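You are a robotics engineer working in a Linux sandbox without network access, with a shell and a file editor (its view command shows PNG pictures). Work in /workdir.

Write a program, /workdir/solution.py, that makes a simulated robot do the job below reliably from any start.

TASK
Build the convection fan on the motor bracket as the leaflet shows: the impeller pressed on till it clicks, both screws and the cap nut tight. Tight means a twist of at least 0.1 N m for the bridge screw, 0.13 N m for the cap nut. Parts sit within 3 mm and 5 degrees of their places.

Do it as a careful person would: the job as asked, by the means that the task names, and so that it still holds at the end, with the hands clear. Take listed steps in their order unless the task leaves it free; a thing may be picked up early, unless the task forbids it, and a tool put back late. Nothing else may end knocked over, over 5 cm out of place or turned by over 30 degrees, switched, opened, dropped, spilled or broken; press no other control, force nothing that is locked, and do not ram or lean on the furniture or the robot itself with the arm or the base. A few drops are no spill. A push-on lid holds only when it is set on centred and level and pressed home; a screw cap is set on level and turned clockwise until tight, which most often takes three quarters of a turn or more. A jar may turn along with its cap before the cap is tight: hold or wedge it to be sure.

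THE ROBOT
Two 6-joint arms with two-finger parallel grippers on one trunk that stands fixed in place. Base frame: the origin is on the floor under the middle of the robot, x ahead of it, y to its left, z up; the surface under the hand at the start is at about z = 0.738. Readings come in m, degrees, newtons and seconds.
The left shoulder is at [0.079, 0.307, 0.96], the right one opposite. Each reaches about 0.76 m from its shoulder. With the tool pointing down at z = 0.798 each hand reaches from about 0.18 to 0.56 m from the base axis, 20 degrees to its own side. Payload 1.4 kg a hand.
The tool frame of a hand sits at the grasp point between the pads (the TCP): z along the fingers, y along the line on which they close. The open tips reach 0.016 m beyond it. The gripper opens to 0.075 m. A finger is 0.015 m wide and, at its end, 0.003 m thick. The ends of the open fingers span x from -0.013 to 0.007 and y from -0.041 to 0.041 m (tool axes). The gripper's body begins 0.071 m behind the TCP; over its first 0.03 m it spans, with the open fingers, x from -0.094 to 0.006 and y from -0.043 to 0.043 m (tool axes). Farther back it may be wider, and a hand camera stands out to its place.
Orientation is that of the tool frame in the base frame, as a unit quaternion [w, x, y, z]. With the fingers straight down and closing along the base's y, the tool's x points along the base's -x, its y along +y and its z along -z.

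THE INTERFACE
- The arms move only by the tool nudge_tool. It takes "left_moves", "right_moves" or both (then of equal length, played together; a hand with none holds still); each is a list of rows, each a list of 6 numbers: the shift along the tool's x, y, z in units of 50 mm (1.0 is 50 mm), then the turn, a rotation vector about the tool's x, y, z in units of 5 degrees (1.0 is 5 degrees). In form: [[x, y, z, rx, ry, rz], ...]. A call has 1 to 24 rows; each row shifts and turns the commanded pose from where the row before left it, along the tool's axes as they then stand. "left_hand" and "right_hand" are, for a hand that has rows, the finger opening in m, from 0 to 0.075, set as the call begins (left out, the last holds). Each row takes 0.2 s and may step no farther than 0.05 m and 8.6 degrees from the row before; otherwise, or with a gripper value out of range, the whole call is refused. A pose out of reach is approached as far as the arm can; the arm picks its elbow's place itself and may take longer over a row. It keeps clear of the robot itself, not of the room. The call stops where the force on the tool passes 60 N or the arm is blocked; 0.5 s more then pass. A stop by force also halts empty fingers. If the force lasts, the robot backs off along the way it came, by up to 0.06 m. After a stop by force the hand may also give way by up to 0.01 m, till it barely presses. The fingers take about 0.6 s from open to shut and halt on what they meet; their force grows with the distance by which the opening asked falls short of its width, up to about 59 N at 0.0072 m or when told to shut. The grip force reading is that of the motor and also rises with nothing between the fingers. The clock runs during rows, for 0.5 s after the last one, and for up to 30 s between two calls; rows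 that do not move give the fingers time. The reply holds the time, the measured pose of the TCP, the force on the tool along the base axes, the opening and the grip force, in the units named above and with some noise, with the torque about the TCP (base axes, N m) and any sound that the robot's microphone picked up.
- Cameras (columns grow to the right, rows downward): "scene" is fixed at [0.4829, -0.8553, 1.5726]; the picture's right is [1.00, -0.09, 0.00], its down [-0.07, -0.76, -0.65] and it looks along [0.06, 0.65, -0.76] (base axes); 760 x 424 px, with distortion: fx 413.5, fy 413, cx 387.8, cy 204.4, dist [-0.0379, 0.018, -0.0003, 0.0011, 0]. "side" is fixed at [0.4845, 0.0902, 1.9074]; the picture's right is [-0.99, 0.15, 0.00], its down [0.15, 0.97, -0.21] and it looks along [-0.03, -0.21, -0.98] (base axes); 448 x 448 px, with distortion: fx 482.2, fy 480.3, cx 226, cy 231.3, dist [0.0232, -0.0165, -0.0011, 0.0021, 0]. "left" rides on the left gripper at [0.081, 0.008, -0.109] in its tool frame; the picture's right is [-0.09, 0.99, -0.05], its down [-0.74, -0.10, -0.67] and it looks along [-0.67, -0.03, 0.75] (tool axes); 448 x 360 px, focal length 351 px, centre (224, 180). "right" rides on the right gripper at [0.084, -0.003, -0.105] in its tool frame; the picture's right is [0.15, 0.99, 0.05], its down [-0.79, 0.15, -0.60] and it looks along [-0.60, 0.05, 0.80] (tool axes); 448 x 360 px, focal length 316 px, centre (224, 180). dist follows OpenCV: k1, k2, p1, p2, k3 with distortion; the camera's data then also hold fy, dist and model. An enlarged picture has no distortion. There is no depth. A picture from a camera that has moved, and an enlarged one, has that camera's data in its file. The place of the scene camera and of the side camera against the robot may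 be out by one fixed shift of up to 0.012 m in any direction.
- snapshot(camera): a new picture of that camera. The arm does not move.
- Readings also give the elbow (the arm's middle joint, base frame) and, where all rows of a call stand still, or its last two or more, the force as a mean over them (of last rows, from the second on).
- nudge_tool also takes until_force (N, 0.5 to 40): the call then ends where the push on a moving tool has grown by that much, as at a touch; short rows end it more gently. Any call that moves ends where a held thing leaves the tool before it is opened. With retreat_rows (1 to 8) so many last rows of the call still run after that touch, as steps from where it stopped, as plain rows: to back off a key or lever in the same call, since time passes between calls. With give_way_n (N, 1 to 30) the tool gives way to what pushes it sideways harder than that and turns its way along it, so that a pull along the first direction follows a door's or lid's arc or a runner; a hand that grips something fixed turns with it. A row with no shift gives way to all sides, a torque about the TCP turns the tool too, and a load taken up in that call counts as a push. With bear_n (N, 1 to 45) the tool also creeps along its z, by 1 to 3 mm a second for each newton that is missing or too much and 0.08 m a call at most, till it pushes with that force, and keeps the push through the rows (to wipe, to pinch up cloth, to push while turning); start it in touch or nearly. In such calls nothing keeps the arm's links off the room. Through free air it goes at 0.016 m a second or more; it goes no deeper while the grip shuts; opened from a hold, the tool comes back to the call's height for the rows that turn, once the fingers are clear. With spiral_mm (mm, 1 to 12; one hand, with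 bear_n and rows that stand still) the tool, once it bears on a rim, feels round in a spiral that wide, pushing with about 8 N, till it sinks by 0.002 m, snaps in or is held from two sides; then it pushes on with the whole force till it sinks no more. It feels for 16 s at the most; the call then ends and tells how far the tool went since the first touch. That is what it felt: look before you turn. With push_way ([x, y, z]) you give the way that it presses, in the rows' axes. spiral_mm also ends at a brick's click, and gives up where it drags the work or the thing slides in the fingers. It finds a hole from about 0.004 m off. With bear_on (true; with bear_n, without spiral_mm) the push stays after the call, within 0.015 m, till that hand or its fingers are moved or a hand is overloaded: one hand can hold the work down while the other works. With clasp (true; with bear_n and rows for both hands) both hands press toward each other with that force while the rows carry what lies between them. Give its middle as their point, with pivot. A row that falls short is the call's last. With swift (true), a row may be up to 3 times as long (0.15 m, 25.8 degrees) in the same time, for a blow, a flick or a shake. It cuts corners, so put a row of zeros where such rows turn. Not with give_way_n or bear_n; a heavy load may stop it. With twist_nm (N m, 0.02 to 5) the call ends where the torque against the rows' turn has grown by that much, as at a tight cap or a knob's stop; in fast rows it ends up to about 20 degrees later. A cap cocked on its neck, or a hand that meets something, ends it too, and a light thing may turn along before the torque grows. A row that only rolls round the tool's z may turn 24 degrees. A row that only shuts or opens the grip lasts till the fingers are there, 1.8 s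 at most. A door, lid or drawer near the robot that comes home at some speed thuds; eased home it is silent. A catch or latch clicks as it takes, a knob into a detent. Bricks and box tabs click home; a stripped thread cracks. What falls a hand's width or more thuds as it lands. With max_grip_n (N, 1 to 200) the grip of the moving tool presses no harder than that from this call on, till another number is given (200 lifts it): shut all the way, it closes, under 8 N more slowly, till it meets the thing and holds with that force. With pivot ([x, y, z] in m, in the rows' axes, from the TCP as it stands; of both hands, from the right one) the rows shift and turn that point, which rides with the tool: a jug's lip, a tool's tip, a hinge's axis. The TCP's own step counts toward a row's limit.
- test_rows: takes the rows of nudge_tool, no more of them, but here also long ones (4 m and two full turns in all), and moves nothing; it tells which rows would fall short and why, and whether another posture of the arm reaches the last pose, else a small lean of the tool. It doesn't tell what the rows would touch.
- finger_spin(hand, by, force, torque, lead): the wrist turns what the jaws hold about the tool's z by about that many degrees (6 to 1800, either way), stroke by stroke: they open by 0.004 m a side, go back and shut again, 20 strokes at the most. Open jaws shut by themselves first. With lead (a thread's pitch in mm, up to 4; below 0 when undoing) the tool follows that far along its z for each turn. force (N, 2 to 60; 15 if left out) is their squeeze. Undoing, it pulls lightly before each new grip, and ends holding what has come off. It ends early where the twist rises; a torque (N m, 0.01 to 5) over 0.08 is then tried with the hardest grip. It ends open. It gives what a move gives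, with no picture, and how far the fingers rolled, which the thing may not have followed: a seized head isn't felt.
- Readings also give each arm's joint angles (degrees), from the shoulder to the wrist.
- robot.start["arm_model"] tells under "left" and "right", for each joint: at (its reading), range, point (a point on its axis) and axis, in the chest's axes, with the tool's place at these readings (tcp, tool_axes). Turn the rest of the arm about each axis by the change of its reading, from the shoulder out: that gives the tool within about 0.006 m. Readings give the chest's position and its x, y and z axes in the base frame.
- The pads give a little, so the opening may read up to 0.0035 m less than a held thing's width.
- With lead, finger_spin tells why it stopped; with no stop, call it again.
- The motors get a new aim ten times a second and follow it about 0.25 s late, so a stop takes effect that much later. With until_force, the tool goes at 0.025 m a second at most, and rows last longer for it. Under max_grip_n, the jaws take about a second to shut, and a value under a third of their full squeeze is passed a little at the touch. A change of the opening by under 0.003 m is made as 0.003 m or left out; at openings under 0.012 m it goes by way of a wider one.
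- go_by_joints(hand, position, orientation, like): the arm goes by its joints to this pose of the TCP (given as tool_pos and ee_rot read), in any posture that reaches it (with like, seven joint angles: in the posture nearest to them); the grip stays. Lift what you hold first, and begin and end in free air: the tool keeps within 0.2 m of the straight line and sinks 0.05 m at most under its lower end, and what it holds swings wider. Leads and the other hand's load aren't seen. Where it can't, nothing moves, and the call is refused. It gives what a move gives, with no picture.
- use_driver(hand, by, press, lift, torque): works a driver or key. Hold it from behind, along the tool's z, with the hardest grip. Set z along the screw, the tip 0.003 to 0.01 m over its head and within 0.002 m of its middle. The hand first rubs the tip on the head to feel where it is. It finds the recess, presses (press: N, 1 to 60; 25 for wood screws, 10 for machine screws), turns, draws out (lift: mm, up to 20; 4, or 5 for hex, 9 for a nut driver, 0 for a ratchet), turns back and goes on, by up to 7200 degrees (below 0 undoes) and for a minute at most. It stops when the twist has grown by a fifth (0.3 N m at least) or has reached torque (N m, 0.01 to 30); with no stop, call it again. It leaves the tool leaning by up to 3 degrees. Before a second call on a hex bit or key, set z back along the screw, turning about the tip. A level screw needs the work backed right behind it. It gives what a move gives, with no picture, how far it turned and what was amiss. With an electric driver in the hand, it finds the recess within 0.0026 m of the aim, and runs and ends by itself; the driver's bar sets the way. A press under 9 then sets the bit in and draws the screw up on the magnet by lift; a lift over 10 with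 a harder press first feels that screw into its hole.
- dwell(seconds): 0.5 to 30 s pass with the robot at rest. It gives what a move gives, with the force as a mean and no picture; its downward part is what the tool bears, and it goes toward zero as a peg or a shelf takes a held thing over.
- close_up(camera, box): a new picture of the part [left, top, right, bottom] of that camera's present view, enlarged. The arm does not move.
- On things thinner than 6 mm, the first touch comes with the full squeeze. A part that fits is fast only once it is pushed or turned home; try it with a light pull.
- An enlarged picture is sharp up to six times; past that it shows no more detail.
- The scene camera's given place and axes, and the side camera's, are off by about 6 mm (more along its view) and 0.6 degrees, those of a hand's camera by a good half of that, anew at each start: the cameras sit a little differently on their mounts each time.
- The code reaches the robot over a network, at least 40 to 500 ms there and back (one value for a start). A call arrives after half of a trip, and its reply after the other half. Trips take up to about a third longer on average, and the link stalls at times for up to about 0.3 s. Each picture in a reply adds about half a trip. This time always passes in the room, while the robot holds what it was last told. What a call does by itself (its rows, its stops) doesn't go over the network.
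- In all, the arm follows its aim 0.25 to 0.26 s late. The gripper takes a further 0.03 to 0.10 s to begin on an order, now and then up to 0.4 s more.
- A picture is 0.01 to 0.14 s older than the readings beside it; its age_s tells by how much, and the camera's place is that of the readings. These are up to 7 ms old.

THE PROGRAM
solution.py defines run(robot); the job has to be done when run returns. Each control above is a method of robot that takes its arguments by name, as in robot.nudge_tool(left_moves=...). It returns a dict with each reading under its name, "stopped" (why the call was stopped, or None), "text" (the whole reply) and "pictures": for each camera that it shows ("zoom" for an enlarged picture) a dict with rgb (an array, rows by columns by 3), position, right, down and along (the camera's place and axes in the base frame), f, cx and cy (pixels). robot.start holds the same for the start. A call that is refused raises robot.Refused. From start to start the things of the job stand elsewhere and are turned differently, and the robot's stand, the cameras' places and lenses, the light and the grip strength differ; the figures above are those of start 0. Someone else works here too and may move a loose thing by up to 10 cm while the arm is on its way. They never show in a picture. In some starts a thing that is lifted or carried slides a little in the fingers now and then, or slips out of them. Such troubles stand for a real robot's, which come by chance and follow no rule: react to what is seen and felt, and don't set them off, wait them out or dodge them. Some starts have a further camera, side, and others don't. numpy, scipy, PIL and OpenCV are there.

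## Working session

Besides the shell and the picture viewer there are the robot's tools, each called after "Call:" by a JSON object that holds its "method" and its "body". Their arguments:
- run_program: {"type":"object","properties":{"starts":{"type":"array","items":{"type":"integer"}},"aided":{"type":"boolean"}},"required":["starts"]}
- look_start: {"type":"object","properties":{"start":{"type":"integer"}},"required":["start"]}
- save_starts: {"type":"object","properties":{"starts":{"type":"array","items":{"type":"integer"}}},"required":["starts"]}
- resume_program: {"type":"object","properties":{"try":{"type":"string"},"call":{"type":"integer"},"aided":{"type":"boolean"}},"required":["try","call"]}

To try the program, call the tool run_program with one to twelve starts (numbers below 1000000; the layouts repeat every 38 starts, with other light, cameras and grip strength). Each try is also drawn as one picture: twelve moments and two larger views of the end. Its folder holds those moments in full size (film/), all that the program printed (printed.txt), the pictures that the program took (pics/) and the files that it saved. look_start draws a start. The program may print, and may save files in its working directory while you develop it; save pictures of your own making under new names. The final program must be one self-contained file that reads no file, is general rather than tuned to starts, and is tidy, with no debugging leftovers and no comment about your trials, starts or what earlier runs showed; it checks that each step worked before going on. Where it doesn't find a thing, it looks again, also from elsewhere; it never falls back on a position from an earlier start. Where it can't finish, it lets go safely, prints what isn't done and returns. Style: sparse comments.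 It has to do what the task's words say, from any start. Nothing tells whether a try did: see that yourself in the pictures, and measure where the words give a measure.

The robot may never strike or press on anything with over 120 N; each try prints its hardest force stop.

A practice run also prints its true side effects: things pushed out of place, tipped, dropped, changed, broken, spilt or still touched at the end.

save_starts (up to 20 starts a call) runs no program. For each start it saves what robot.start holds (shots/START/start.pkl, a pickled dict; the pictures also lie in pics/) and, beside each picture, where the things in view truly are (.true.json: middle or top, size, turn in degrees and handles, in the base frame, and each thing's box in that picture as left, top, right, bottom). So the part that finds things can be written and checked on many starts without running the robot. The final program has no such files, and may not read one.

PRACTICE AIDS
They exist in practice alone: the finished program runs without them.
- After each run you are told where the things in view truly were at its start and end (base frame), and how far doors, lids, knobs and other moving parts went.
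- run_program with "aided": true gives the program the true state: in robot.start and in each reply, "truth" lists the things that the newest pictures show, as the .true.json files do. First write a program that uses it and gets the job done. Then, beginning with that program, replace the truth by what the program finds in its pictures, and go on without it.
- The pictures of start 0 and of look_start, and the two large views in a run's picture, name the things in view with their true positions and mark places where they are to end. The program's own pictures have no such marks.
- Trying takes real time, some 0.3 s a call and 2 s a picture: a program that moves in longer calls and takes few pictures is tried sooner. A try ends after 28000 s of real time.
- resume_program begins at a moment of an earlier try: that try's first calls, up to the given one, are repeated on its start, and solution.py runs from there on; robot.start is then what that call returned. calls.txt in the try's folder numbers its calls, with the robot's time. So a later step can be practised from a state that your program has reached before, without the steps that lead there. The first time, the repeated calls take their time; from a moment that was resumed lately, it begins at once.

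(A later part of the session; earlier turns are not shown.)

```bash
cd /workdir; cat src/j_skills.py
```

```text
# ---------------------------------------------------------------- handling

# For threaded parts: their height when tight, and the height of the fingertips that turn them.
THREADS = {'screw': (51.8 * MM, 64.6 * MM), 'nut': (116 * MM, 119 * MM)}
TURN = 2 * np.pi
SHUT, ROLLS = 3 * MM, np.array([-90, 0, 90]) * DEG


class Lost(Trouble):
    """A thing is not where it was thought to be."""

    def __init__(self, thing):
        super().__init__(f'the {thing.kind} is not where it should be')
        self.thing = thing


class Seat:
    """Where a part belongs on the bracket, and the rim of the other part at which it is threaded on."""

    def __init__(self, kind, x, z, guide, rim, top):
        self.kind, self.guide, self.done = kind, guide, False
        self.place, self.rim, self.top = np.array([x, 0, z]) * MM, np.array([x, 0, rim]) * MM, top * MM
        self.clear()

    def clear(self):
        self.part, self.tries, self.rounds, self.turned = None, 0, 0, 0.0

    def target(self, site):
        turns = {'stator': TURNS[:1], 'bridge': TURNS[::12]}.get(self.kind, TURNS)
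        return Target([site @ yawed(turn, self.place) for turn in turns], self.top + 0.015 - self.place[2],
                      {'screw': 60, 'rotor': 32, 'nut': 12, 'impeller': 10}.get(self.kind, 25) * DEG,
                      {'screw': 3, 'nut': 0, 'impeller': 0, 'bridge': 0}.get(self.kind, 12) * MM)


def leaflet():
    on_shaft = ('rotor', 118.7, 126.7)
    return [*(Seat('long spacer', x, 7, 'bracket', 58, 58) for x in (-26, 26)),
            Seat('rotor', 0, 8, 'bracket', 18, 50), Seat('stator', 0, 23, 'bracket', 58, 126.7),
            *(Seat('short spacer', x, 43, 'bracket', 58, 58) for x in (-26, 26)),
            Seat('bush', 0, 43, *on_shaft), Seat('bridge', 0, 55, *on_shaft),
            *(Seat('screw', x, 57.5, 'bridge', 9, 64) for x in (-26, 26)),
            Seat('disc', 0, 73, *on_shaft), Seat('collar', 0, 85, *on_shaft), Seat('impeller', 0, 97, *on_shaft),
            Seat('washer', 0, 112, *on_shaft), Seat('nut', 0, 121, *on_shaft)]


def poke(arm, point, askew, tilt, roll):
    """The tool's pose with its shut fingertips resting on a point."""
    T = pose(point, hand_axes(bearing(point - arm.base) + askew, tilt) @ rot(UP * roll)) @ pose(-TIP)
    return pose(UP * (point[2] - tips(T, SHUT))) @ T


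class Hands(Bench):
    """Takes things, carries them and sets them down."""

    def travel(self, arm, T, opening=None):
        if not arm.partner.busy:
            self.park(arm.partner)
        arm.parked = False
        self.move(arm, T, opening)

    def move(self, arm, T, opening=None):
        """Goes to T by a free way. The fingers are set at once, or on arrival if they have no room here."""
        space, goal = Space(self, arm), np.clip(arm.joints(T), LOWEST + DEG, HIGHEST - DEG)
        if opening and min(space.hand_room(arm.pose(), width) for width in np.linspace(arm.width, opening, 7)) > 8 * MM:
            arm.follow(space.route(goal, max(arm.width, opening)), opening)
        else:
            arm.follow(space.route(goal, arm.width))
            if opening:
                arm.grip(opening)

    def park(self, arm):
        if not arm.parked:
            self.move(arm, pose(arm.base + [0.2, -0.22 * arm.mirror, 0.04], hand_axes(-0.8 * arm.mirror, 10 * DEG)))
            arm.parked = True

    def withdraw(self, arm, least=0.03, margin=0.0):
        """Rises straight up until nothing stands between the fingers or in the held part, nor within a margin of them."""
        low = arm.held.points() if arm.held else apply(arm.pose(), [TIP])
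        points = Space(self, arm).points
        near = cKDTree(low[:, :2]).query(points[:, :2])[0] < (5 * MM if arm.held else arm.width / 2) + margin
        height = max(least, points[near, 2].max(initial=0) + 0.015 - low[:, 2].min())
        goal = arm.pose()[2, 3] + min(height, 0.13)
        for tolerance in (MM, 7 * MM, 7 * MM):
            if goal - arm.pose()[2, 3] > tolerance:
                arm.rise(goal - arm.pose()[2, 3], (5 if arm.held else 8) * MM)
        arm.busy = False

    def look(self, arm, thing, doubt=None, turn=0, least=0.0):
        """Measures a thing, and its neighbours, with the arm's camera."""
        margin = 0 if doubt is None else 2.4 * doubt[0, 0] ** 0.5
        view = self.zoom(arm.side, thing.place(thing.middle), thing.size + 0.008 + margin)
        faint = thing.parent is not self.top and thing.pose()[2, 2] < 0.5
        found = self.measure(view, thing, doubt, max(least, 0.33 - 0.09 * faint if thing.kind == 'screw' else 0.45), turn)
        if found:
            self.measure_others(view, thing.place(), thing.size + 0.02, thing)
        return found

    def peer(self, point):
        """Brings a free hand's camera close over a point, from a side that it has not looked from yet. Gives that arm."""
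        options, arms = [], [arm for arm in self.arms if not (arm.held or arm.partner.held or arm.busy)]
        for arm, tilt, roll, lean, distance in itertools.product(
                arms, (-0.3, 0, 0.25, 0.5, 0.75), (-1.6, -0.8, 0, 0.8, 1.6), (-0.45, 0, 0.45), (0.13, 0.2)):
            axes = hand_axes(bearing(point - arm.base), tilt, lean) @ rot(UP * roll)
            T = pose(point, axes) @ pose([0.4 * (distance - 0.05), 0, -distance])
            eye = apply(T, arm.mount[:3, 3])
            cost = (0.3 * awkwardness(arm.joints(T)) + 2 * angle_between(eye - point, UP) ** 2 + 5 * distance + 0.5 * arm.parked
                    + sum(3 * np.exp(-(norm(eye - other) / 0.08) ** 2) for other in self.eyes[-4:]))
            options.append((cost, arm, T, eye))
        spaces = {arm: Space(self, arm) for arm in arms}
        free = (option for option in sorted(options, key=lambda option: option[0])
                if option[0] < np.inf and spaces[option[1]].room(option[1].joints(option[2]), 0.075) > 0.02)
        for _, arm, T, eye in itertools.islice(free, 4):
            self.eyes.append(eye)
            with suppress(Blocked):
                self.travel(arm, T, 0.075)
                return arm
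        return None

    def vantages(self, arm, point):
        """Arms to look at a point with: the given one where it stands, then from two more places."""
        return filter(None, itertools.chain([arm], map(self.peer, [point] * 2)))

    def examine(self, arm, thing):
        """Makes sure of a loose thing that may have shifted a little."""
        doubt = thing.doubt(deviations(6, 0, 0, 6), pivot=thing.middle)
        if not any(self.look(eye, thing, doubt, np.pi) for eye in self.vantages(arm, thing.place(thing.middle))):
            raise Lost(thing)

    def measure_others(self, view, point, radius, done, guide=None, arm=None):
        """Measures what stands round a point, and gives what was seen. A guide is sought farther afield."""
        near = [thing for thing in self.things if thing is not done and norm(thing.points() - point, axis=1).min() < radius]
        return [thing for thing in sorted(near, key=lambda thing: -thing.size) if self.measure(
            view, thing, thing.doubt(deviations(0.8, 0.3, 0.2, 1.5)) if thing is guide else None, 0.5, astray=arm)]

    def pick(self, hold):
        arm, thing = hold.arm, hold.thing

        def aim(distance):
            return pose(hold.back * distance) @ thing.pose() @ hold.grip
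        say('PICK', thing.kind, thing.place() / MM, arm.side, 'tilt', hold.tilt / DEG, 'room', hold.room / MM, 'cost', hold.cost, hold.style, 'q', arm.joints(hold.tool) / DEG)
        space, wide = Space(self, arm), min(hold.width + 0.026, 0.075)
        distance = max((0.045, 0.065, 0.09, 0.12), key=lambda d: (
            slack(arm.joints(aim(d))) > 0, min(space.hand_room(aim(d), wide), 0.012) + 6 * MM * hold.in_sight(d)))
        hidden = not hold.in_sight(distance)
        if hidden:
            self.examine(None, thing)
        self.travel(arm, aim(distance), wide)
        seen = self.look(arm, thing, thing.doubt(deviations(6, 0, 0, 6), pivot=thing.middle), np.pi)
        if not (seen or hidden):
            self.failed.append(hold.tool)
            raise Lost(thing)
        planned, hold = hold, Hold(Space(self, arm, [thing]), thing, thing.pose(), hold.style, bearing(aim(0)[:3, 1]), hold.tilt)
        if hold.check() > planned.cost + 1.5 or norm(untwist(inv(planned.tool) @ hold.tool) / deviations(12, 12, 12, 12)) > 1:
            raise Trouble(f'the {thing.kind} has moved')
        if space.hand_room(aim(distance), hold.opening) > 6 * MM:
            distance = min(distance, np.ptp(thing.points()[:, 2]) + 6 * MM)
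        self.failed.append(hold.tool)
        arm.relax()
        arm.go(aim(distance), opening=hold.opening)
        if not self.look(arm, thing, thing.doubt(deviations(1.5 if seen else 3, 0.5, 0, 1))) and hold.in_sight(distance):
            raise Trouble(f'the {thing.kind} cannot be made out between the fingers')
        if hold.room < 5 * MM:
            arm.trim(PAD, apply(aim(distance), PAD), max(0.25 * hold.room, 0.5 * MM), tries=4)
        start = arm.pose()
        arm.follow(arm.line(start, pose(apply(aim(0), PAD) - apply(start, PAD)) @ start, 4 * MM))
        arm.trim(PAD, apply(aim(0), PAD), 1.2 * MM, tries=3)
        say('pick miss', (arm.pose() - aim(0))[:3] @ [*PAD, 1] / MM)
        arm.grip(0, 4)
        say('width', arm.width / MM, arm.reply[arm.side + '_grasp_force'], tr(thing.kind))
        if not -4 * MM < arm.width - hold.width < 3 * MM:
            arm.grip(hold.opening)
            raise Trouble(f'the grip on the {thing.kind} missed')
        self.failed.clear()
        self.attach(hold)
        self.withdraw(arm)

    def attach(self, hold):
        """The jaws have centred and squared the thing."""
        arm, thing = hold.arm, hold.thing
        T = inv(arm.pose()) @ thing.pose()
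        spot, across = apply(T, hold.spot), np.array([0, 1.0, 0])
        axis, axes = hold.style.axis, T[:3, :3] @ rot(UP * hold.style.turn)
        width = across - axes[:, 2] * axes[1, 2] if axis is None else axes[:, axis] * np.sign(axes[1, axis])
        squared = np.eye(3) if hold.blind else swing(width, across)
        thing.fix(arm, arm.pose() @ pose(spot * [1, 0, 1], squared) @ pose(-spot) @ T)
        thing.loosen(thing.doubt(np.array([1 * MM, 0.4 * MM, 0.8 * MM, 0.5 * DEG, DEG, 0.5 * DEG]), arm.pose()[:3, :3], hold.spot))
        arm.held, arm.hold = thing, hold
        arm.drag.carry(thing.weight)

    def check_held(self, arm, view):
        thing, errors = arm.held, np.array([3 * MM, 0.2 * MM, 3 * MM, 0.3 * DEG, 6 * DEG, 0.3 * DEG])
        before, slip = thing.local(), thing.doubt(errors, arm.pose()[:3, :3], arm.hold.spot)
        if thing.kind in (*SPINNING, 'bracket'):
            slip += thing.doubt(deviations(0, 0, 0, 4), pivot=arm.hold.spot)
        thing.loosen(slip / 2500)
        least, turn = 0.33 if thing.kind in ('screw', 'bracket') else 0.4, np.pi * (thing.kind in ('impeller', 'nut'))
        if not arm.holding() or not any(self.measure(view, thing, slip * k, least, turn) for k in (1, 6)):
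            raise Lost(thing)
        if angle_between(before[:3, 2], thing.local()[:3, 2]) > 6 * DEG or norm((before - thing.local())[:3, 3]) > 6 * MM:
            raise Trouble(f'the {thing.kind} has slid in the fingers')

    def release(self, arm):
        thing = arm.held
        thing.weight = max(arm.drag.x[arm.drag.weight][0], 0)
        arm.drag.carry(0)
        arm.send(arm.rows_to(arm.command(arm.q, push=1)) + [STILL])
        space, floor = Space(self, arm), tips(arm.pose(), arm.width) + 2 * MM
        thing.fix(self.top, thing.pose())
        arm.held, wide = None, min(arm.hold.width + 0.022, 0.075)
        arm.grip(arm.hold.width + RELEASE)
        if thing.kind != 'bracket' and min(space.hand_room(arm.pose(), wide - less, floor) for less in (0, 8 * MM)) > 5 * MM:
            arm.grip(wide, 0)
        self.withdraw(arm)

    def set_down(self, arm, T):
        thing = arm.held

        def over(height):
            return pose(UP * height) @ T @ inv(thing.local())
        say('SET DOWN', thing.kind, T[:3, 3] / MM, T[2, 2], 'q', arm.joints(over(0)) / DEG)
        self.travel(arm, over(0.025))
        if not arm.hold.blind:
            self.check_held(arm, self.zoom(arm.side, thing.place(thing.middle), thing.size + 0.012))
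        arm.relax()
        gap = max(0, self.level() - tips(over(0), arm.width))
        arm.go(over(gap + 6 * MM), 5 * MM)
        for depth in (2 * MM, 5 * MM, 8 * MM):
            arm.go(over(gap - depth), 2 * MM, free=False)
            say('lower', (thing.place() - T[:3, 3]) / MM, arm.reply[arm.side + '_contact_force'], tr(thing.kind))
            if thing.place()[2] - T[2, 3] > gap - depth + 2 * MM:
                break
        self.release(arm)
        thing.fix(self.top, pose((thing.place() - T[:3, 3]) * [1, 1, 0]) @ T)
        thing.loosen(thing.doubt(deviations(2, 0.1, 0.1, 3), pivot=thing.middle))
        self.examine(arm, thing)

    def draw(self, thing):
        """Slides a part that no hand can take toward a handier place, with fingertips behind or on it. Tells if it could."""
        spaces, points = {arm: Space(self, arm, [thing]) for arm in self.arms}, thing.points()
        others = cKDTree(Space(self, self.arms[0], [thing] + [rest for rest in self.things if (
            rest.kind, thing.kind) == ('rest', 'washer')]).points[:, :2])
        offsets = points - thing.place(thing.middle)
        rise = offsets[norm(offsets[:, :2], axis=1) < 0.012, 2].max()

        def at(arm, tilt, roll, contact, shift=0.0):
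            return pose(shift + np.zeros(3)) @ poke(arm, thing.place(thing.middle) + UP * rise + contact, 0, tilt, roll)

        def room(shift):
            return min(others.query((points + shift)[:, :2])[0].min(), self.inland(thing.place(thing.middle) + shift))

        def cost(way):
            arm, tilt, _, contact, shift = way
            return (40 * abs(norm((thing.place() + shift - arm.base)[:2]) - 0.38) + 30 * max(0.04 - room(shift), 0) + tilt ** 2
                    + sum(spaces[arm].cost(at(*way[:4], end), 0, 8 * MM) for end in (0, shift, UP * 0.03)) - 3 * contact.any())
        ways = [(arm, tilt, roll, behind * (-way * ((-offsets @ way).max() + 9 * MM) - UP * 5 * MM), way * 0.035)
                for way in [rot(UP * turn)[0] for turn in TURNS[::2]]
                if min(room(way * k * 9 * MM) for k in (1, 2, 3, 4)) >= min(room(0 * way), 4 * MM)
                for arm, tilt, roll, behind in itertools.product(self.arms, np.arange(-32, 65, 8) * DEG, ROLLS, (0, 1))]
        best = min(ways, key=cost, default=None)
        if best is None or cost(best) == np.inf or rise > 0.02:
            return False
        arm, way, shift = best[0], best[:4], best[4]
        say('DRAW', thing.kind, arm.side, np.array(way[1:3]) / DEG, way[3] / MM, shift / MM, cost(best), tr(thing.kind))
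        self.travel(arm, at(*way, UP * 0.03), SHUT)
        if not self.look(arm, thing, thing.doubt(deviations(6, 0, 0, 6), pivot=thing.middle), np.pi):
            self.examine(None, thing)
< truncated lines 268-399 >
...for depth in np.arange(2, 15, 3) * MM:
            arm.go(over(guide.place(spot), -depth), 2 * MM, free=False)
            say('touch', (thing.place() - guide.place(spot)) / MM, arm.reply[arm.side + '_contact_force'])
            if arm.reply[arm.side + '_contact_force'][2] > 2.2 or height() > 5.5 * MM - depth:
                self.belief.fade(arm.wobble[:3], 1, np.eye(3) * (height() / 2) ** 2)
                self.belief.learn(height, thing.slots() + guide.slots(), np.eye(1) / (0.3 * MM) ** 2)
                return arm.rise(4 * MM, 2 * MM)
        raise Trouble(f'the {guide.kind} is not felt under the {thing.kind}')

    def centre(self, arm, point, over, tolerance):
        yaw = bearing(over(point, 0)[:3, 1]) if arm.held.kind in KEYED else None
        arm.trim(arm.held.local()[:3, 3], point, tolerance, yaw, False)

    def thread(self, arm, seat, over):
        """Brings the held part over the seat's rim, and feels it on."""
        thing, guide, space = arm.held, self.mounted[seat.guide], Space(self, arm)

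        def rim():
            return guide.place(seat.rim)

        def depth():
            return (rim() - thing.place())[2]
        heights = self.mounted['bracket'].place()[2] + seat.top - rim()[2] + np.array([0.015, 0.04, 0.06, 0.08])
        self.travel(arm, max((over(rim(), height) for height in heights), key=lambda T: (
            slack(arm.joints(T)) > 0, min(space.hand_room(T, arm.width), 9 * MM))))
        if not (self.inspect(arm, guide, rim()) or self.inspect(arm, guide, rim(), self.fixed) or arm.hold.tries > 1):
            raise Trouble('the fan is not in sight')
        arm.relax()
        if thing.kind == 'screw':
            self.touch(arm, guide, seat.rim * [1.27, 1, 1], over)
        for attempt in range(7):
            way = arm.downward(thing.local()[:3, 3])[1]
            arm.follow(arm.line(over(rim(), -depth()), over(rim() - way * 4 * MM, 0), 4 * MM))
            if attempt % 2 == 0:
                self.inspect(arm, guide, rim(), self.fixed if attempt == 2 else ())
            offset = rot(UP * (2.4 * attempt + arm.hold.tries))[0] * 0.5 * MM * np.sqrt(attempt * arm.hold.tries)
            self.centre(arm, rim() + offset, over, 0.3 * MM if seat.guide == 'bracket' else 0.5 * MM)
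            if all(self.peck(arm, rim(), deep * MM) for deep in ([4.5] if thing.kind in THREADS else [4.5, 8])):
                return
        raise Trouble(f'the {thing.kind} does not go on')

    def peck(self, arm, rim, deep):
        """Lowers the held part past a rim, and shakes it as long as that helps. Tells whether it went half way."""
        thing = arm.held

        def depth():
            return (rim - thing.place())[2]
        if depth() < deep / 2:
            down = arm.downward(thing.local()[:3, 3])[0] * (deep - depth())
            arm.follow([arm.q + down * share for share in (0.25, 0.5, 0.75, 1)], free=False)
            say('peck', thing.kind, (thing.place() - rim) / MM, arm.reply[arm.side + '_contact_force'], rel(thing))
        before = -np.inf
        while before + 0.3 * MM < depth() < deep / 2:
            if norm((thing.place() - rim)[:2]) > 4.5 * MM:
                raise Trouble(f'the {thing.kind} is pushed aside')
            before = depth()
            self.wiggle(arm, arm.pose(), 5 * MM)
            say('wiggled', (thing.place() - rim) / MM, rel(thing))
        return depth() >= deep / 2

    def slide(self, arm, seat, over, short):
        """Lowers a threaded part to its seat, or `short` of it, and works it past snags. Gives the height left."""
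        thing, snags = arm.held, 0
        near = (2 if thing.kind in (*KEYED, *THREADS, 'rotor') else 5) * MM

        def home():
            return self.mounted['bracket'].place(seat.place)

        def height():
            return (thing.place() - home())[2]
        while snags < 5 and (height() > short + 1.2 * MM or thing.kind == 'nut'):
            wanted = max(height() - (0.016 if height() + seat.place[2] > 0.09 else 0.01), short or -3 * MM)
            arm.follow(arm.line(over(home(), height()), over(home(), wanted), 4 * MM), free=False)
            stuck = height()
            if stuck > max(wanted + 3 * MM, near):
                say('stuck', wanted / MM, (thing.place() - home()) / MM, arm.reply[arm.side + '_contact_force'], rel(thing))
                arm.follow([arm.joints(over(home(), stuck + 1.5 * MM))], free=False)
                if thing.kind == 'bridge' and stuck < 6 * MM:
                    self.inspect(arm, None, home())
                    self.centre(arm, home() + UP * stuck, over, 0.8 * MM)
                self.wiggle(arm, over(home(), stuck), 9 * MM)
                snags += 1
            elif wanted <= short:
                break
        say('slid', short / MM, (thing.place() - home()) / MM, arm.reply[arm.side + '_contact_force'], rel(thing))
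        return height()

    def press(self, arm, seat, over):
        """Pushes the held part on, harder and harder, till it clicks."""
        home, arm.heard = self.mounted['bracket'].place(seat.place), ''
        for push in range(8, 63, 6):
            arm.send(arm.rows_to(arm.command(arm.joints(over(home, (arm.held.place() - home)[2])), push=push)) + [STILL])
            say('press', push, (arm.held.place() - home) / MM, arm.reply[arm.side + '_contact_force'], rel(arm.held))
            if 'click' in arm.heard or 'snap' in arm.heard:
                return True
        return False

    def mount(self, arm, seat, goal, short):
        thing, bracket = arm.held, self.mounted['bracket']
        goal = inv(bracket.pose()) @ goal

        def over(point, height):
            return pose(point + UP * height, (bracket.pose() @ goal)[:3, :3]) @ inv(thing.local())
        say('MOUNT', thing.kind, arm.side, 'short', short / MM, 'q', arm.joints(over(bracket.place(seat.place), 0)) / DEG)
        self.thread(arm, seat, over)
        left = self.slide(arm, seat, over, short)
        if left > min(short + 2.5 * MM, 4.5 * MM) if thing.kind in THREADS else left > seat.top - seat.place[2] - 4 * MM:
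            raise Trouble(f'the {thing.kind} does not go in far enough')
        if thing.kind == 'screw':  # off its post's middle it would topple
            arm.trim(thing.local()[:3, 3], bracket.place(seat.place + UP * min(short, left)), 0.6 * MM, tries=3)
            say('bedded', (thing.place() - bracket.place(seat.place)) / MM, rel(thing))
        clicked = thing.kind != 'impeller' or self.press(arm, seat, over)
        self.release(arm)
        self.assume(thing, seat.place, 0 if thing.kind in KEYED else yaw_of(goal), 2)
        if seat.guide == 'rotor' or thing.kind == 'stator':
            self.mounted['rotor'].loosen(self.mounted['rotor'].doubt(deviations(0.05, 0, 0.5, 0)))
        seen = self.seated(arm, thing, seat.place[2] + (3 * MM if clicked else MM), 10)
        say('seated', seen, thing.local()[:3, 3] / MM, thing.local()[:2, 2] / DEG, rel(thing))
        if not seen:
            raise Trouble(f'the {thing.kind} is not home')
        self.assume(thing, seat.place, 0 if thing.kind in KEYED else yaw_of(thing.local()), 0.7)
        self.mounted[thing.kind], seat.part = thing, thing

    def assume(self, thing, place, yaw, height_error):
        bracket = self.mounted['bracket']
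        thing.fix(bracket, bracket.pose() @ yawed(yaw, place))
        across, tilt = (0.2, 1.5) if thing.kind == 'rotor' else (0.5, 0.5)
        thing.loosen(thing.doubt(deviations(across, height_error, tilt, 0.7)))

    def seated(self, arm, thing, limit, height_error):
        """Whether a part on the fan is seen to lie no higher than the limit."""
        doubt, high = thing.doubt(deviations(0.3, height_error, 1, 6 if thing.kind == 'nut' else 2)), 0
        for eye in self.vantages(arm, thing.place(thing.middle)):
            self.review(eye.side)
            if self.look(eye, thing, doubt, np.pi * (thing.kind in SPINNING)):
                high += 1
                if thing.local()[2, 3] < limit or high > 1:
                    break
        if not high:
            say('unseen', rel(thing))
            raise Lost(thing)
        return thing.local()[2, 3] < limit

    def review(self, camera, shift=3):
        """Measures the whole fan anew, in case it has shifted on the bench by some millimetres."""
        bracket = self.mounted['bracket']
        view = self.zoom(camera, bracket.place(UP * 0.04), 0.074 + 2 * shift * MM)
        seen = self.measure(view, bracket, bracket.doubt(deviations(shift, 0, 0, 3)), 0.5, 2 * (shift - 3) * DEG)
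        for impeller in [thing for thing in self.things if thing.kind == 'impeller' and thing.parent is bracket and not seen]:
            bracket.loosen(bracket.doubt(deviations(shift / 2, 0, 0, 1)))  # the impeller hides the rest
            seen = self.measure(view, impeller, impeller.doubt(deviations(0.3, 0.5, 0.3, 4)), 0.5, np.pi)
        self.measure_others(view, bracket.place(), 0.13, bracket)
        return seen

    def sector(self, arm, thing, tool, width):
        """The longest run of clockwise turns about a part through which the hand can take this pose."""
        space, axis = Space(self, arm, [thing]), thing.place()

        def free(turn):
            T = yawed(turn, axis) @ pose(-axis) @ tool
            q = arm.joints(T)
            return slack(q) > 2 * DEG and min(space.hand_room(T, width, apply(T, TIP)[2] + 4 * MM), space.link_room(q)) > 3 * MM
        turns = arm.joints(tool)[5] - np.arange(-112, 113, 8) * DEG
        return max((list(run) for good, run in itertools.groupby(turns, free) if good), key=len, default=[])

    def tighten(self, seat, helper):
        """Turns a screw or the nut tight, while the other hand holds against it."""
        thing, bracket, (tight, level) = seat.part, self.mounted['bracket'], THREADS[seat.kind]
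        opening, spot = (GRIPS[thing.kind][0].width + 9) * MM, np.array([seat.place[0], 0, level])

        def at(turn, lift=0.0):
            return plumb(bracket.place(spot + UP * lift), turn)
        seat.tries += 1
        if seat.kind == 'nut':
            self.wedge(helper)
        turns, arm = max(((self.sector(arm, thing, at(0), opening), arm) for arm in self.arms if not arm.busy),
                         key=lambda pair: len(pair[0]) - 4 * (pair[1] is helper))
        if seat.kind == 'screw' and turns and seat.tries < 4:
            with suppress(Blocked):
                self.steady(arm.partner, [arm.surface(arm.joints(at(turn))) for turn in np.linspace(turns[0], turns[-1], 4)])
                turns = self.sector(arm, thing, at(0), opening)
        if len(turns) < 4:
            raise Trouble(f'there is no room to turn the {thing.kind}')
        spare = min(2 * (seat.tries - seat.rounds - (len(turns) < 20)), len(turns) // 4)
        turns, middle = turns[spare:len(turns) - spare], turns[len(turns) // 2]
        say('TIGHTEN', arm.side, turns[0] / DEG, turns[-1] / DEG)
        self.travel(arm, at(middle, 0.027), opening)
        self.review(arm.side)
        if not self.look(arm, thing, thing.doubt(deviations(0.3, 3, 1, 5)), np.pi) and seat.tries > 1:
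            self.seated(None, thing, np.inf, 3)
            self.travel(arm, at(middle, 0.027), opening)
        arm.go(at(middle), 4 * MM)
        spinner = Spinner(arm, seat, bracket.place(spot), turns, opening)
        felt = spinner.drive_nut() if seat.kind == 'nut' else spinner.drive_screw()
        seat.rounds += 1
        arm.grip(opening, 1)
        arm.rise(0.027, 5 * MM)
        self.assume(thing, [seat.place[0], 0, tight], 0, 1.5)
        self.mounted['bridge'].loosen(self.mounted['bridge'].doubt(deviations(0.5, 0.3, 0.3, 1)))
        down = self.seated(arm, thing, tight + 2.5 * MM, 4)
        say('tight', down, felt, thing.local()[:3, 3] / MM, rel(thing))
        if not (down and felt or seat.rounds > 1 and (down or felt)):
            raise Trouble(f'the {thing.kind} is not tight yet')
        if not felt:
            print(f'The {thing.kind} is down, but the fingers slip on it before the full twist is felt.')
        if arm.partner.busy:
            self.park(arm)
            self.withdraw(arm.partner, 0.05)

    def steady(self, arm, swept):
        """Holds the bracket down by its plate, clear of the points that the other arm will sweep."""
        bracket, spaces = self.mounted['bracket'], {0: Space(self, arm, extra=swept), 0.04: Space(self, arm)}

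        def at(spot, askew, tilt, roll, lift=0.0):
            return poke(arm, bracket.place([*spot, 7 * MM + lift]), askew, tilt, roll)

        def cost(way):
            return (way[2] - 40 * DEG) ** 2 + sum(spaces[h].cost(at(*way, h), self.level() + 9 * MM, 0.022) for h in spaces)
        spots = itertools.product(np.linspace(-0.067, 0.067, 4), (-0.044, 0.044))
        way = min(itertools.product(spots, np.linspace(-0.8, 0.8, 5), np.arange(30, 61, 10) * DEG, ROLLS), key=cost)
        say('STEADY', arm.side, way[0], np.array(way[1:]) / DEG, cost(way), arm.joints(at(*way)) / DEG)
        if cost(way) == np.inf:
            raise Blocked('the plate is out of reach')
        self.travel(arm, at(*way, 0.04), SHUT)
        self.review(arm.side)
        arm.relax()
        arm.go(at(*way), 5 * MM, free=False)
        arm.send([row for push in (2, 4, 6, 8) for row in arm.rows_to(arm.command(arm.joints(at(*way)), push=push))])
        say('steady', apply(inv(bracket.pose()) @ arm.pose(), TIP) / MM, arm.reply[arm.side + '_contact_force'], tr('bracket'))
        arm.busy = True

    def wedge(self, arm):
        """Puts shut fingertips between two vanes of the impeller, so that the rotor cannot turn along."""
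        impeller = self.mounted['impeller']
        space, toward = Space(self, arm, (impeller,)), bearing(arm.base - impeller.place())

        def at(gap, tilt, roll, lift=0.0):
            gap += wrap(yaw_of(impeller.pose()) + np.pi / 8 - gap, np.pi / 4)
            axes = hand_axes(np.pi + (gap + toward) / 2, tilt) @ rot(UP * roll)
            return pose(impeller.place() + rot(UP * gap) @ [0.049, 0, 0.01 + lift], axes) @ pose(-TIP)

        def cost(way):
            return 2 * (way[0] - toward) ** 2 + 9 * (way[1] - 65 * DEG) ** 2 + (way[2] > 0) + sum(
                awkwardness(q) + tightness(space.room(q, 0), 0.02) for q in (arm.joints(at(*way, h)) for h in (0, 0.05)))
        first = toward + wrap(yaw_of(impeller.pose()) + np.pi / 8 - toward, np.pi / 4)
        way = min(itertools.product(first + np.arange(-1, 2) * np.pi / 4, np.array([48, 55, 65, 75]) * DEG,
                                    np.array([-90, 90]) * DEG), key=cost)
        say('WEDGE', np.array(way) / DEG, toward / DEG, cost(way))
        self.travel(arm, at(*way, 0.05), SHUT)
        arm.relax()
        for lift in (0.022, 0):
            if not any(self.look(arm, impeller, impeller.doubt(deviations(off, off, 0.3, 4)), np.pi) for off in (0.5, 3)):
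                raise Trouble('the impeller cannot be made out')
            arm.go(at(*way, lift), 5 * MM)
        arm.busy = True
```

```bash
cd /workdir; sed -n 266,401p src/j_skills.py
```

```text
        if not self.look(arm, thing, thing.doubt(deviations(6, 0, 0, 6), pivot=thing.middle), np.pi):
            self.examine(None, thing)
            self.travel(arm, at(*way, UP * 0.03), SHUT)
        arm.relax()
        arm.go(at(*way, UP * 4 * MM), 5 * MM)
        arm.trim(TIP, apply(at(*way, UP * 4 * MM), TIP), MM, tries=3)
        arm.go(at(*way, -UP * MM), 2 * MM, free=False)
        say('draw', (apply(arm.pose(), TIP) - thing.place()) / MM, arm.reply[arm.side + '_contact_force'], tr(thing.kind))
        arm.go(at(*way, shift), 3 * MM, free=False, push=0.5 if way[3].any() else 2 + thing.weight)
        say('drawn', (apply(arm.pose(), TIP) - thing.place()) / MM, arm.reply[arm.side + '_contact_force'], tr(thing.kind))
        thing.fix(self.top, pose(shift) @ thing.pose())
        thing.loosen(thing.doubt(deviations(6, 0.3, 0.1, 3), pivot=thing.middle))
        self.withdraw(arm)
        self.examine(arm, thing)
        return True


def plumb(point, turn):
    """The tool's pose with the fingers straight down and their tips at a point."""
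    return pose(point, hand_axes(turn)) @ pose(-TIP)


class Spinner:
    """Turns a screw or the nut with the fingers, stroke by stroke."""

    def __init__(self, arm, seat, spot, turns, opening):
        self.arm, self.seat, self.spot, self.turns, self.opening = arm, seat, spot, turns, opening
        self.shift, self.idle = np.zeros(3), [0.04] * 4

    def route(self):
        return [self.arm.joints(plumb(self.spot + self.shift, turn)) for turn in self.turns]

    def twist(self):
        return self.arm.torque - np.mean(self.idle)

    def holding(self):
        """Whether the part is between the jaws. If so, it has drawn them toward its axis, and the strokes follow."""
        T, held = self.arm.pose(), self.arm.width > self.opening - 0.014
        pull = T[:2, 1] * (T[:2, 1] @ (apply(T, TIP) - self.spot - self.shift)[:2])
        self.shift[:2] = np.clip(self.shift[:2] + 0.5 * held * pull, -4 * MM, 4 * MM)
        return held

    def regrip(self, route):
        arm = self.arm
        if len(self.idle) % 4 == 0:
            arm.relax()
        arm.grip(self.opening, 1)
        arm.follow([q for q in route[:0:-1] if q[5] < arm.q[5]] + route[:1], rest=0, free=False)
        self.idle.append(-arm.torque)
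        arm.trim(TIP, np.append((self.spot + self.shift)[:2], apply(arm.pose(), TIP)[2]), 1.3 * MM, lower=False, tries=2)
        arm.grip(0, 2)
        say('regrip', apply(inv(arm.pose()), self.spot + self.shift) / MM, self.shift / MM, round(arm.width / MM, 1), arm.reply[arm.side + '_grasp_force'])
        if not self.holding():
            raise Trouble('the fingers find nothing to turn')

    def stroke(self, **stop):
        """Turns once through the sector. Tells whether the twist ended it early."""
        arm, start = self.arm, self.arm.q[5]
        ended = arm.follow(self.route(), rest=0, free=False, **stop)
        self.seat.turned += arm.q[5] - start
        say('stroke', ended, round((arm.q[5] - start) / DEG), round(self.seat.turned / TURN, 2), (apply(arm.pose(), TIP) - self.spot) / MM, round(arm.width / MM, 1), arm.torque, rel(self.seat.part), tr('rotor')[:1] and tr('rotor')[0][1], tr('bracket'))
        return self.holding() and not ended

    def drive_screw(self):
        """Turns until the twist has been ample for some strokes. Tells whether it was felt; the fingers may slip early."""
        seat, work, felt = self.seat, 0, False
        last = max(6.2 * TURN, seat.turned + TURN)
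        while work < 0.33 and seat.turned < last and len(self.idle) < 80:
            self.regrip(self.route())
            before = seat.turned
            self.stroke()
            work = max(work + (seat.turned - before) * (min(self.twist(), 0.19) - 0.06), 0) * (seat.turned > 4.7 * TURN)
            self.shift[2] = np.clip(self.shift[2] - 0.5 * (apply(self.arm.pose(), TIP) - self.spot)[2], -2 * MM, 2 * MM)
            felt |= work > 0.08
        return felt

    def drive_nut(self):
        """Turns until the twist stops the hand, and then tries in small steps whether the nut stands an ample twist."""
        last, firm = max(8 * TURN, self.seat.turned + 1.5 * TURN), 0
        while firm < 2 and self.seat.turned < last and len(self.idle) < 60:
            self.regrip(self.route())
            if self.stroke(twist_nm=0.14 if self.seat.turned > 3.5 * TURN else 0.25):
                stops, twists = self.route()[max(len(self.turns) // 2 - 3, 0):][:7], []
                self.regrip(stops)
                for q in [q for pair in zip(stops, stops[1:]) for q in np.linspace(*pair, 3)[1:]]:
                    self.arm.follow([q], free=False)
                    twists.append(self.twist())
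                    say('prove', twists[-1], rel(self.seat.part), tr('rotor')[:1] and tr('rotor')[0][1], tr('impeller'))
                    if twists[-1] > 0.21:
                        return True
                firm += np.mean(twists[-4:]) > 0.12
        return firm > 0


class Fitter(Hands):
    """Threads parts on to the fan, presses them home and turns them tight."""

    def __init__(self, robot):
        super().__init__(robot)
        self.mounted = {}

    def inspect(self, arm, guide, rim, cameras=()):
        """Measures the held part and what stands round the rim that it is to meet. Tells whether any of that was seen."""
        thing = arm.held
        middle = thing.place(thing.middle * [1, 1, min(1, 0.02 / thing.middle[2])])
        centre, radius = (middle + rim) / 2, norm(middle - rim) / 2 + min(thing.size, 0.06) + 4 * MM
        view = self.zoom(arm.side, centre, radius)
        self.check_held(arm, view)
        seen = self.measure_others(view, rim, radius + 0.03, thing, guide, arm)
        for camera in cameras:
            view = self.zoom(camera, centre, radius)
            self.measure(view, thing, least=0.55)
            seen += self.measure_others(view, rim, radius + 0.03, thing)
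        return bool(seen)

    def wiggle(self, arm, T, size):
        """Leans lightly downward and shakes the held part to and fro about the tool pose T."""
        q, rows = arm.joints(T), []
        down, keyed = arm.downward(PAD)[0], arm.held.kind in KEYED
        for k, (a, b) in enumerate([(1, 0), (0, 1), (1, 1), (1, -1)]):
            for side in (1, -1):
                way = np.array([0, 1, 0, a * side, b * side, keyed * side * (-1) ** (k // 2)])
                shift = way * [0, 0, 0, size / 0.24, size / 0.2, size / 0.3] + down * (2 + k) * MM
                rows += arm.rows_to(arm.command(q + shift, way)) + [STILL]
        arm.send(rows + arm.rows_to(arm.command(q)))

    def touch(self, arm, guide, spot, over):
        """Learns the held part's height by setting it down on a spot of the guide."""
        thing = arm.held

        def height():
            return (thing.place() - guide.place(spot))[2:]
        arm.go(over(guide.place(spot), 5 * MM), 5 * MM)
        for depth in np.arange(2, 15, 3) * MM:
            arm.go(over(guide.place(spot), -depth), 2 * MM, free=False)
            say('touch', (thing.place() - guide.place(spot)) / MM, arm.reply[arm.side + '_contact_force'])
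```

```bash
cd /workdir; cat src/h_space.py; cat /tmp/t22.py; ls runs/041_start24 | grep -v jpg | tail
```

```text
# ---------------------------------------------------------------- free space

FAR = 0.025


class Blocked(Trouble):
    """No way has room enough."""


def body_distance(points, base):
    shelf = np.maximum(points[:, 0] - 0.18, points[:, 2] - 0.86)
    return np.minimum(shelf, norm(points[:, :2] - base[:2], axis=1) - 0.09)


def awkwardness(q, leeway=0.0):
    room = slack(q) / DEG + leeway
    return np.inf if room < 3 else 0.15 * max(0, 9 - room) + 0.15 * q[5] ** 2 + 0.8 * q[4] ** 2


def tightness(room, wanted=6 * MM):
    return np.inf if room < 1.2 * MM else 6 * max(0, 1 - room / wanted) ** 2


class Space:
    """What an arm has to keep clear of."""

    def __init__(self, bench, arm, without=(), extra=()):
        self.arm, self.level = arm, bench.level()
        things = [thing for thing in bench.things if thing not in without and thing is not arm.held]
        arms = [arm.partner.surface(arm.partner.q)] if arm.partner.busy else []
        self.points = np.vstack([bench.clutter, *extra, *arms] + [thing.points() for thing in things])
        self.tree = cKDTree(self.points)

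    def near(self, T, floor=-np.inf):
        """The points near the hand and above a floor, in the tool's frame."""
        p = apply(inv(T), self.points)
        return p[(abs(p - (0, 0, -0.09)) < (0.145, 0.09, 0.135)).all(1) & (self.points[:, 2] > floor)]

    def hand_room(self, T, width, floor=-np.inf):
        corners = apply(T, self.arm.corners)
        return np.concatenate([*self.arm.distance(self.near(T, floor), width), corners[:, 2] - self.level - 3 * MM,
                               body_distance(corners, self.arm.base), [FAR]]).min()

    def link_room(self, q):
        centres, radii = self.arm.balls(q)
        return (np.minimum(self.tree.query(centres, distance_upper_bound=0.1)[0], centres[:, 2] - self.level) - radii)[:-3].min()

    def room(self, q, width):
        T = self.arm.pose(q)
        tips = apply(T, [(0, width / 2, 0.016), (0, -width / 2, 0.016)])
        room = min(self.hand_room(T, width), self.link_room(q), tips[:, 2].min() - self.level)
        if self.arm.held:
            load = apply(T @ self.arm.held.local(), self.arm.held.skin[::1 + len(self.arm.held.skin) // 250])
            load[:, 2] -= self.arm.held.weight * MM
            room = min(room, self.tree.query(load, distance_upper_bound=FAR)[0].min(),
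                       load[:, 2].min() - self.level, body_distance(load, self.arm.base).min())
        return room

    def cost(self, T, floor, wanted):
        """How awkward and how cramped it is to have the shut hand at T."""
        q = self.arm.joints(T)
        cost = awkwardness(q)
        return cost + tightness(min(self.hand_room(T, 0, floor), self.link_room(q)), wanted) if cost < np.inf else cost

    def sight(self, T, point):
        """Whether the hand's camera sees a point with the tool at T."""
        camera = T @ self.arm.mount
        seen = apply(inv(camera), point)
        ray = np.linspace(point, camera[:3, 3], 60)[int(0.9 / norm(seen)):]
        return (abs(seen[:2]) + 3 * MM < seen[2] * self.arm.field).all() and (
            self.tree.query(ray, distance_upper_bound=3 * MM)[0] > 1).all()

    def raised(self, q, height):
        """Stops on the way straight up to a height."""
        rise = height - forward(q, self.arm.base)[2, 3]
        return [lifted(q, part) for part in np.linspace(0, rise, 1 + max(0, int(np.ceil(rise / 0.055))))[1:]]

    def detours(self, start, goal):
        yield []
        low = min(forward(q, self.arm.base)[2, 3] for q in (start, goal))
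        for rise in (0.03, 0.06, 0.09, 0.12, 0.15, 0.19, 0.24):
            yield self.raised(start, low + rise) + self.raised(goal, low + rise)[::-1]
        for height, rise in itertools.product((0.2, 0.28), (0.05, 0.12, 0.2)):
            hub = inverse(pose([0.3, 0, self.level + height], hand_axes(0, 15 * DEG)), self.arm.base * UP)
            hubs = [np.concatenate([q[:1], hub[1:5], q[5:] / 2]) for q in (start, goal)]
            yield self.raised(start, low + rise) + hubs + self.raised(goal, low + rise)[::-1]

    def steps(self, stops):
        route = []
        for a, b in zip(stops, stops[1:]):
            x = untwist(inv(forward(a, self.arm.base)) @ forward(b, self.arm.base))
            n = int(np.ceil(max(norm(x[:3]) / 0.028, norm(x[3:]) / (7 * DEG), abs(b - a).max() / (8 * DEG)) - 1e-6))
            route += [a + (b - a) * (k + 1) / n for k in range(n)]
        before = ([stops[0]] * 2 + route)[-2]
        return route[:-1] + [before + (stops[-1] - before) * share for share in (0.6, 0.9, 1)]

    def soundings(self, route, width):
        """Places along a route with the room at each; the less room, the closer together."""
        room = 0
        for a, b in zip([self.arm.q] + route, route):
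            x = untwist(inv(forward(a, self.arm.base)) @ forward(b, self.arm.base))
            length, share = norm(x[:3]) + 0.06 * norm(x[3:]) + 1e-9, 0
            while share < 1:
                share = min(1, share + (max(room, 0) + 5 * MM) / length)
                q = a + share * (b - a)
                room = self.room(q, width)
                yield self.arm.pose(q)[:3, 3], room

    def route(self, goal, width):
        """Joint readings that lead to the goal by the lowest way that has room."""
        ends = [(self.arm.pose(q)[:3, 3], self.room(q, width)) for q in (self.arm.q, goal)]
        least = min(4 * MM, min(room for _, room in ends) - 2 * MM)
        best, best_lack = None, np.inf
        for detour in self.detours(self.arm.q, goal):
            route, lack = self.steps([self.arm.q, *detour, goal]), 0
            for place, room in self.soundings(route, width):
                wanted = min(0.02, *(end_room - 2 * MM + 0.2 * norm(place - end) for end, end_room in ends))
                lack = max(lack, wanted - room) if room > least else np.inf
                if lack >= best_lack - MM:
                    break
            else:
                best, best_lack = route, lack
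            if best_lack < MM:
                break
        if best is None:
            raise Blocked(f'the {self.arm.side} arm finds no free way')
        return best


exec(open('/workdir/dev/replay.py').read())
run='040_start49'
for n in (166,288,310):
    B=load_state(run,before(run,n),None)
    th=B.known('stator')[0]; print(n,th.place(),yaw_of(th.pose())/DEG,[ (t.kind,round(cKDTree(th.points()).query(t.points())[0].min(),3)) for t in B.things if norm(t.place()-th.place())<0.16], cKDTree(B.clutter).query(th.points())[0].min(), B.inland(th.points()).min())
    P=Plan(B,th,None); H=[h for h in P.holds(th.pose()) if h.arm.side=='left']
    for h in sorted(H,key=lambda h:-slack(h.arm.joints(h.tool)))[:7]:
        h.check(); print(h.style.x,round(h.style.turn/DEG),round(h.tilt/DEG),(h.arm.joints(h.tool)/DEG).round(),round(h.room/MM,1),h.cost, round(body_distance(apply(h.tool,h.arm.corners),h.arm.base).min()/MM))
state450.pkl
state462.pkl
state483.pkl
state494.pkl
state514.pkl
state533.pkl
state541.pkl
state568.pkl
state756.pkl
state761.pkl
```

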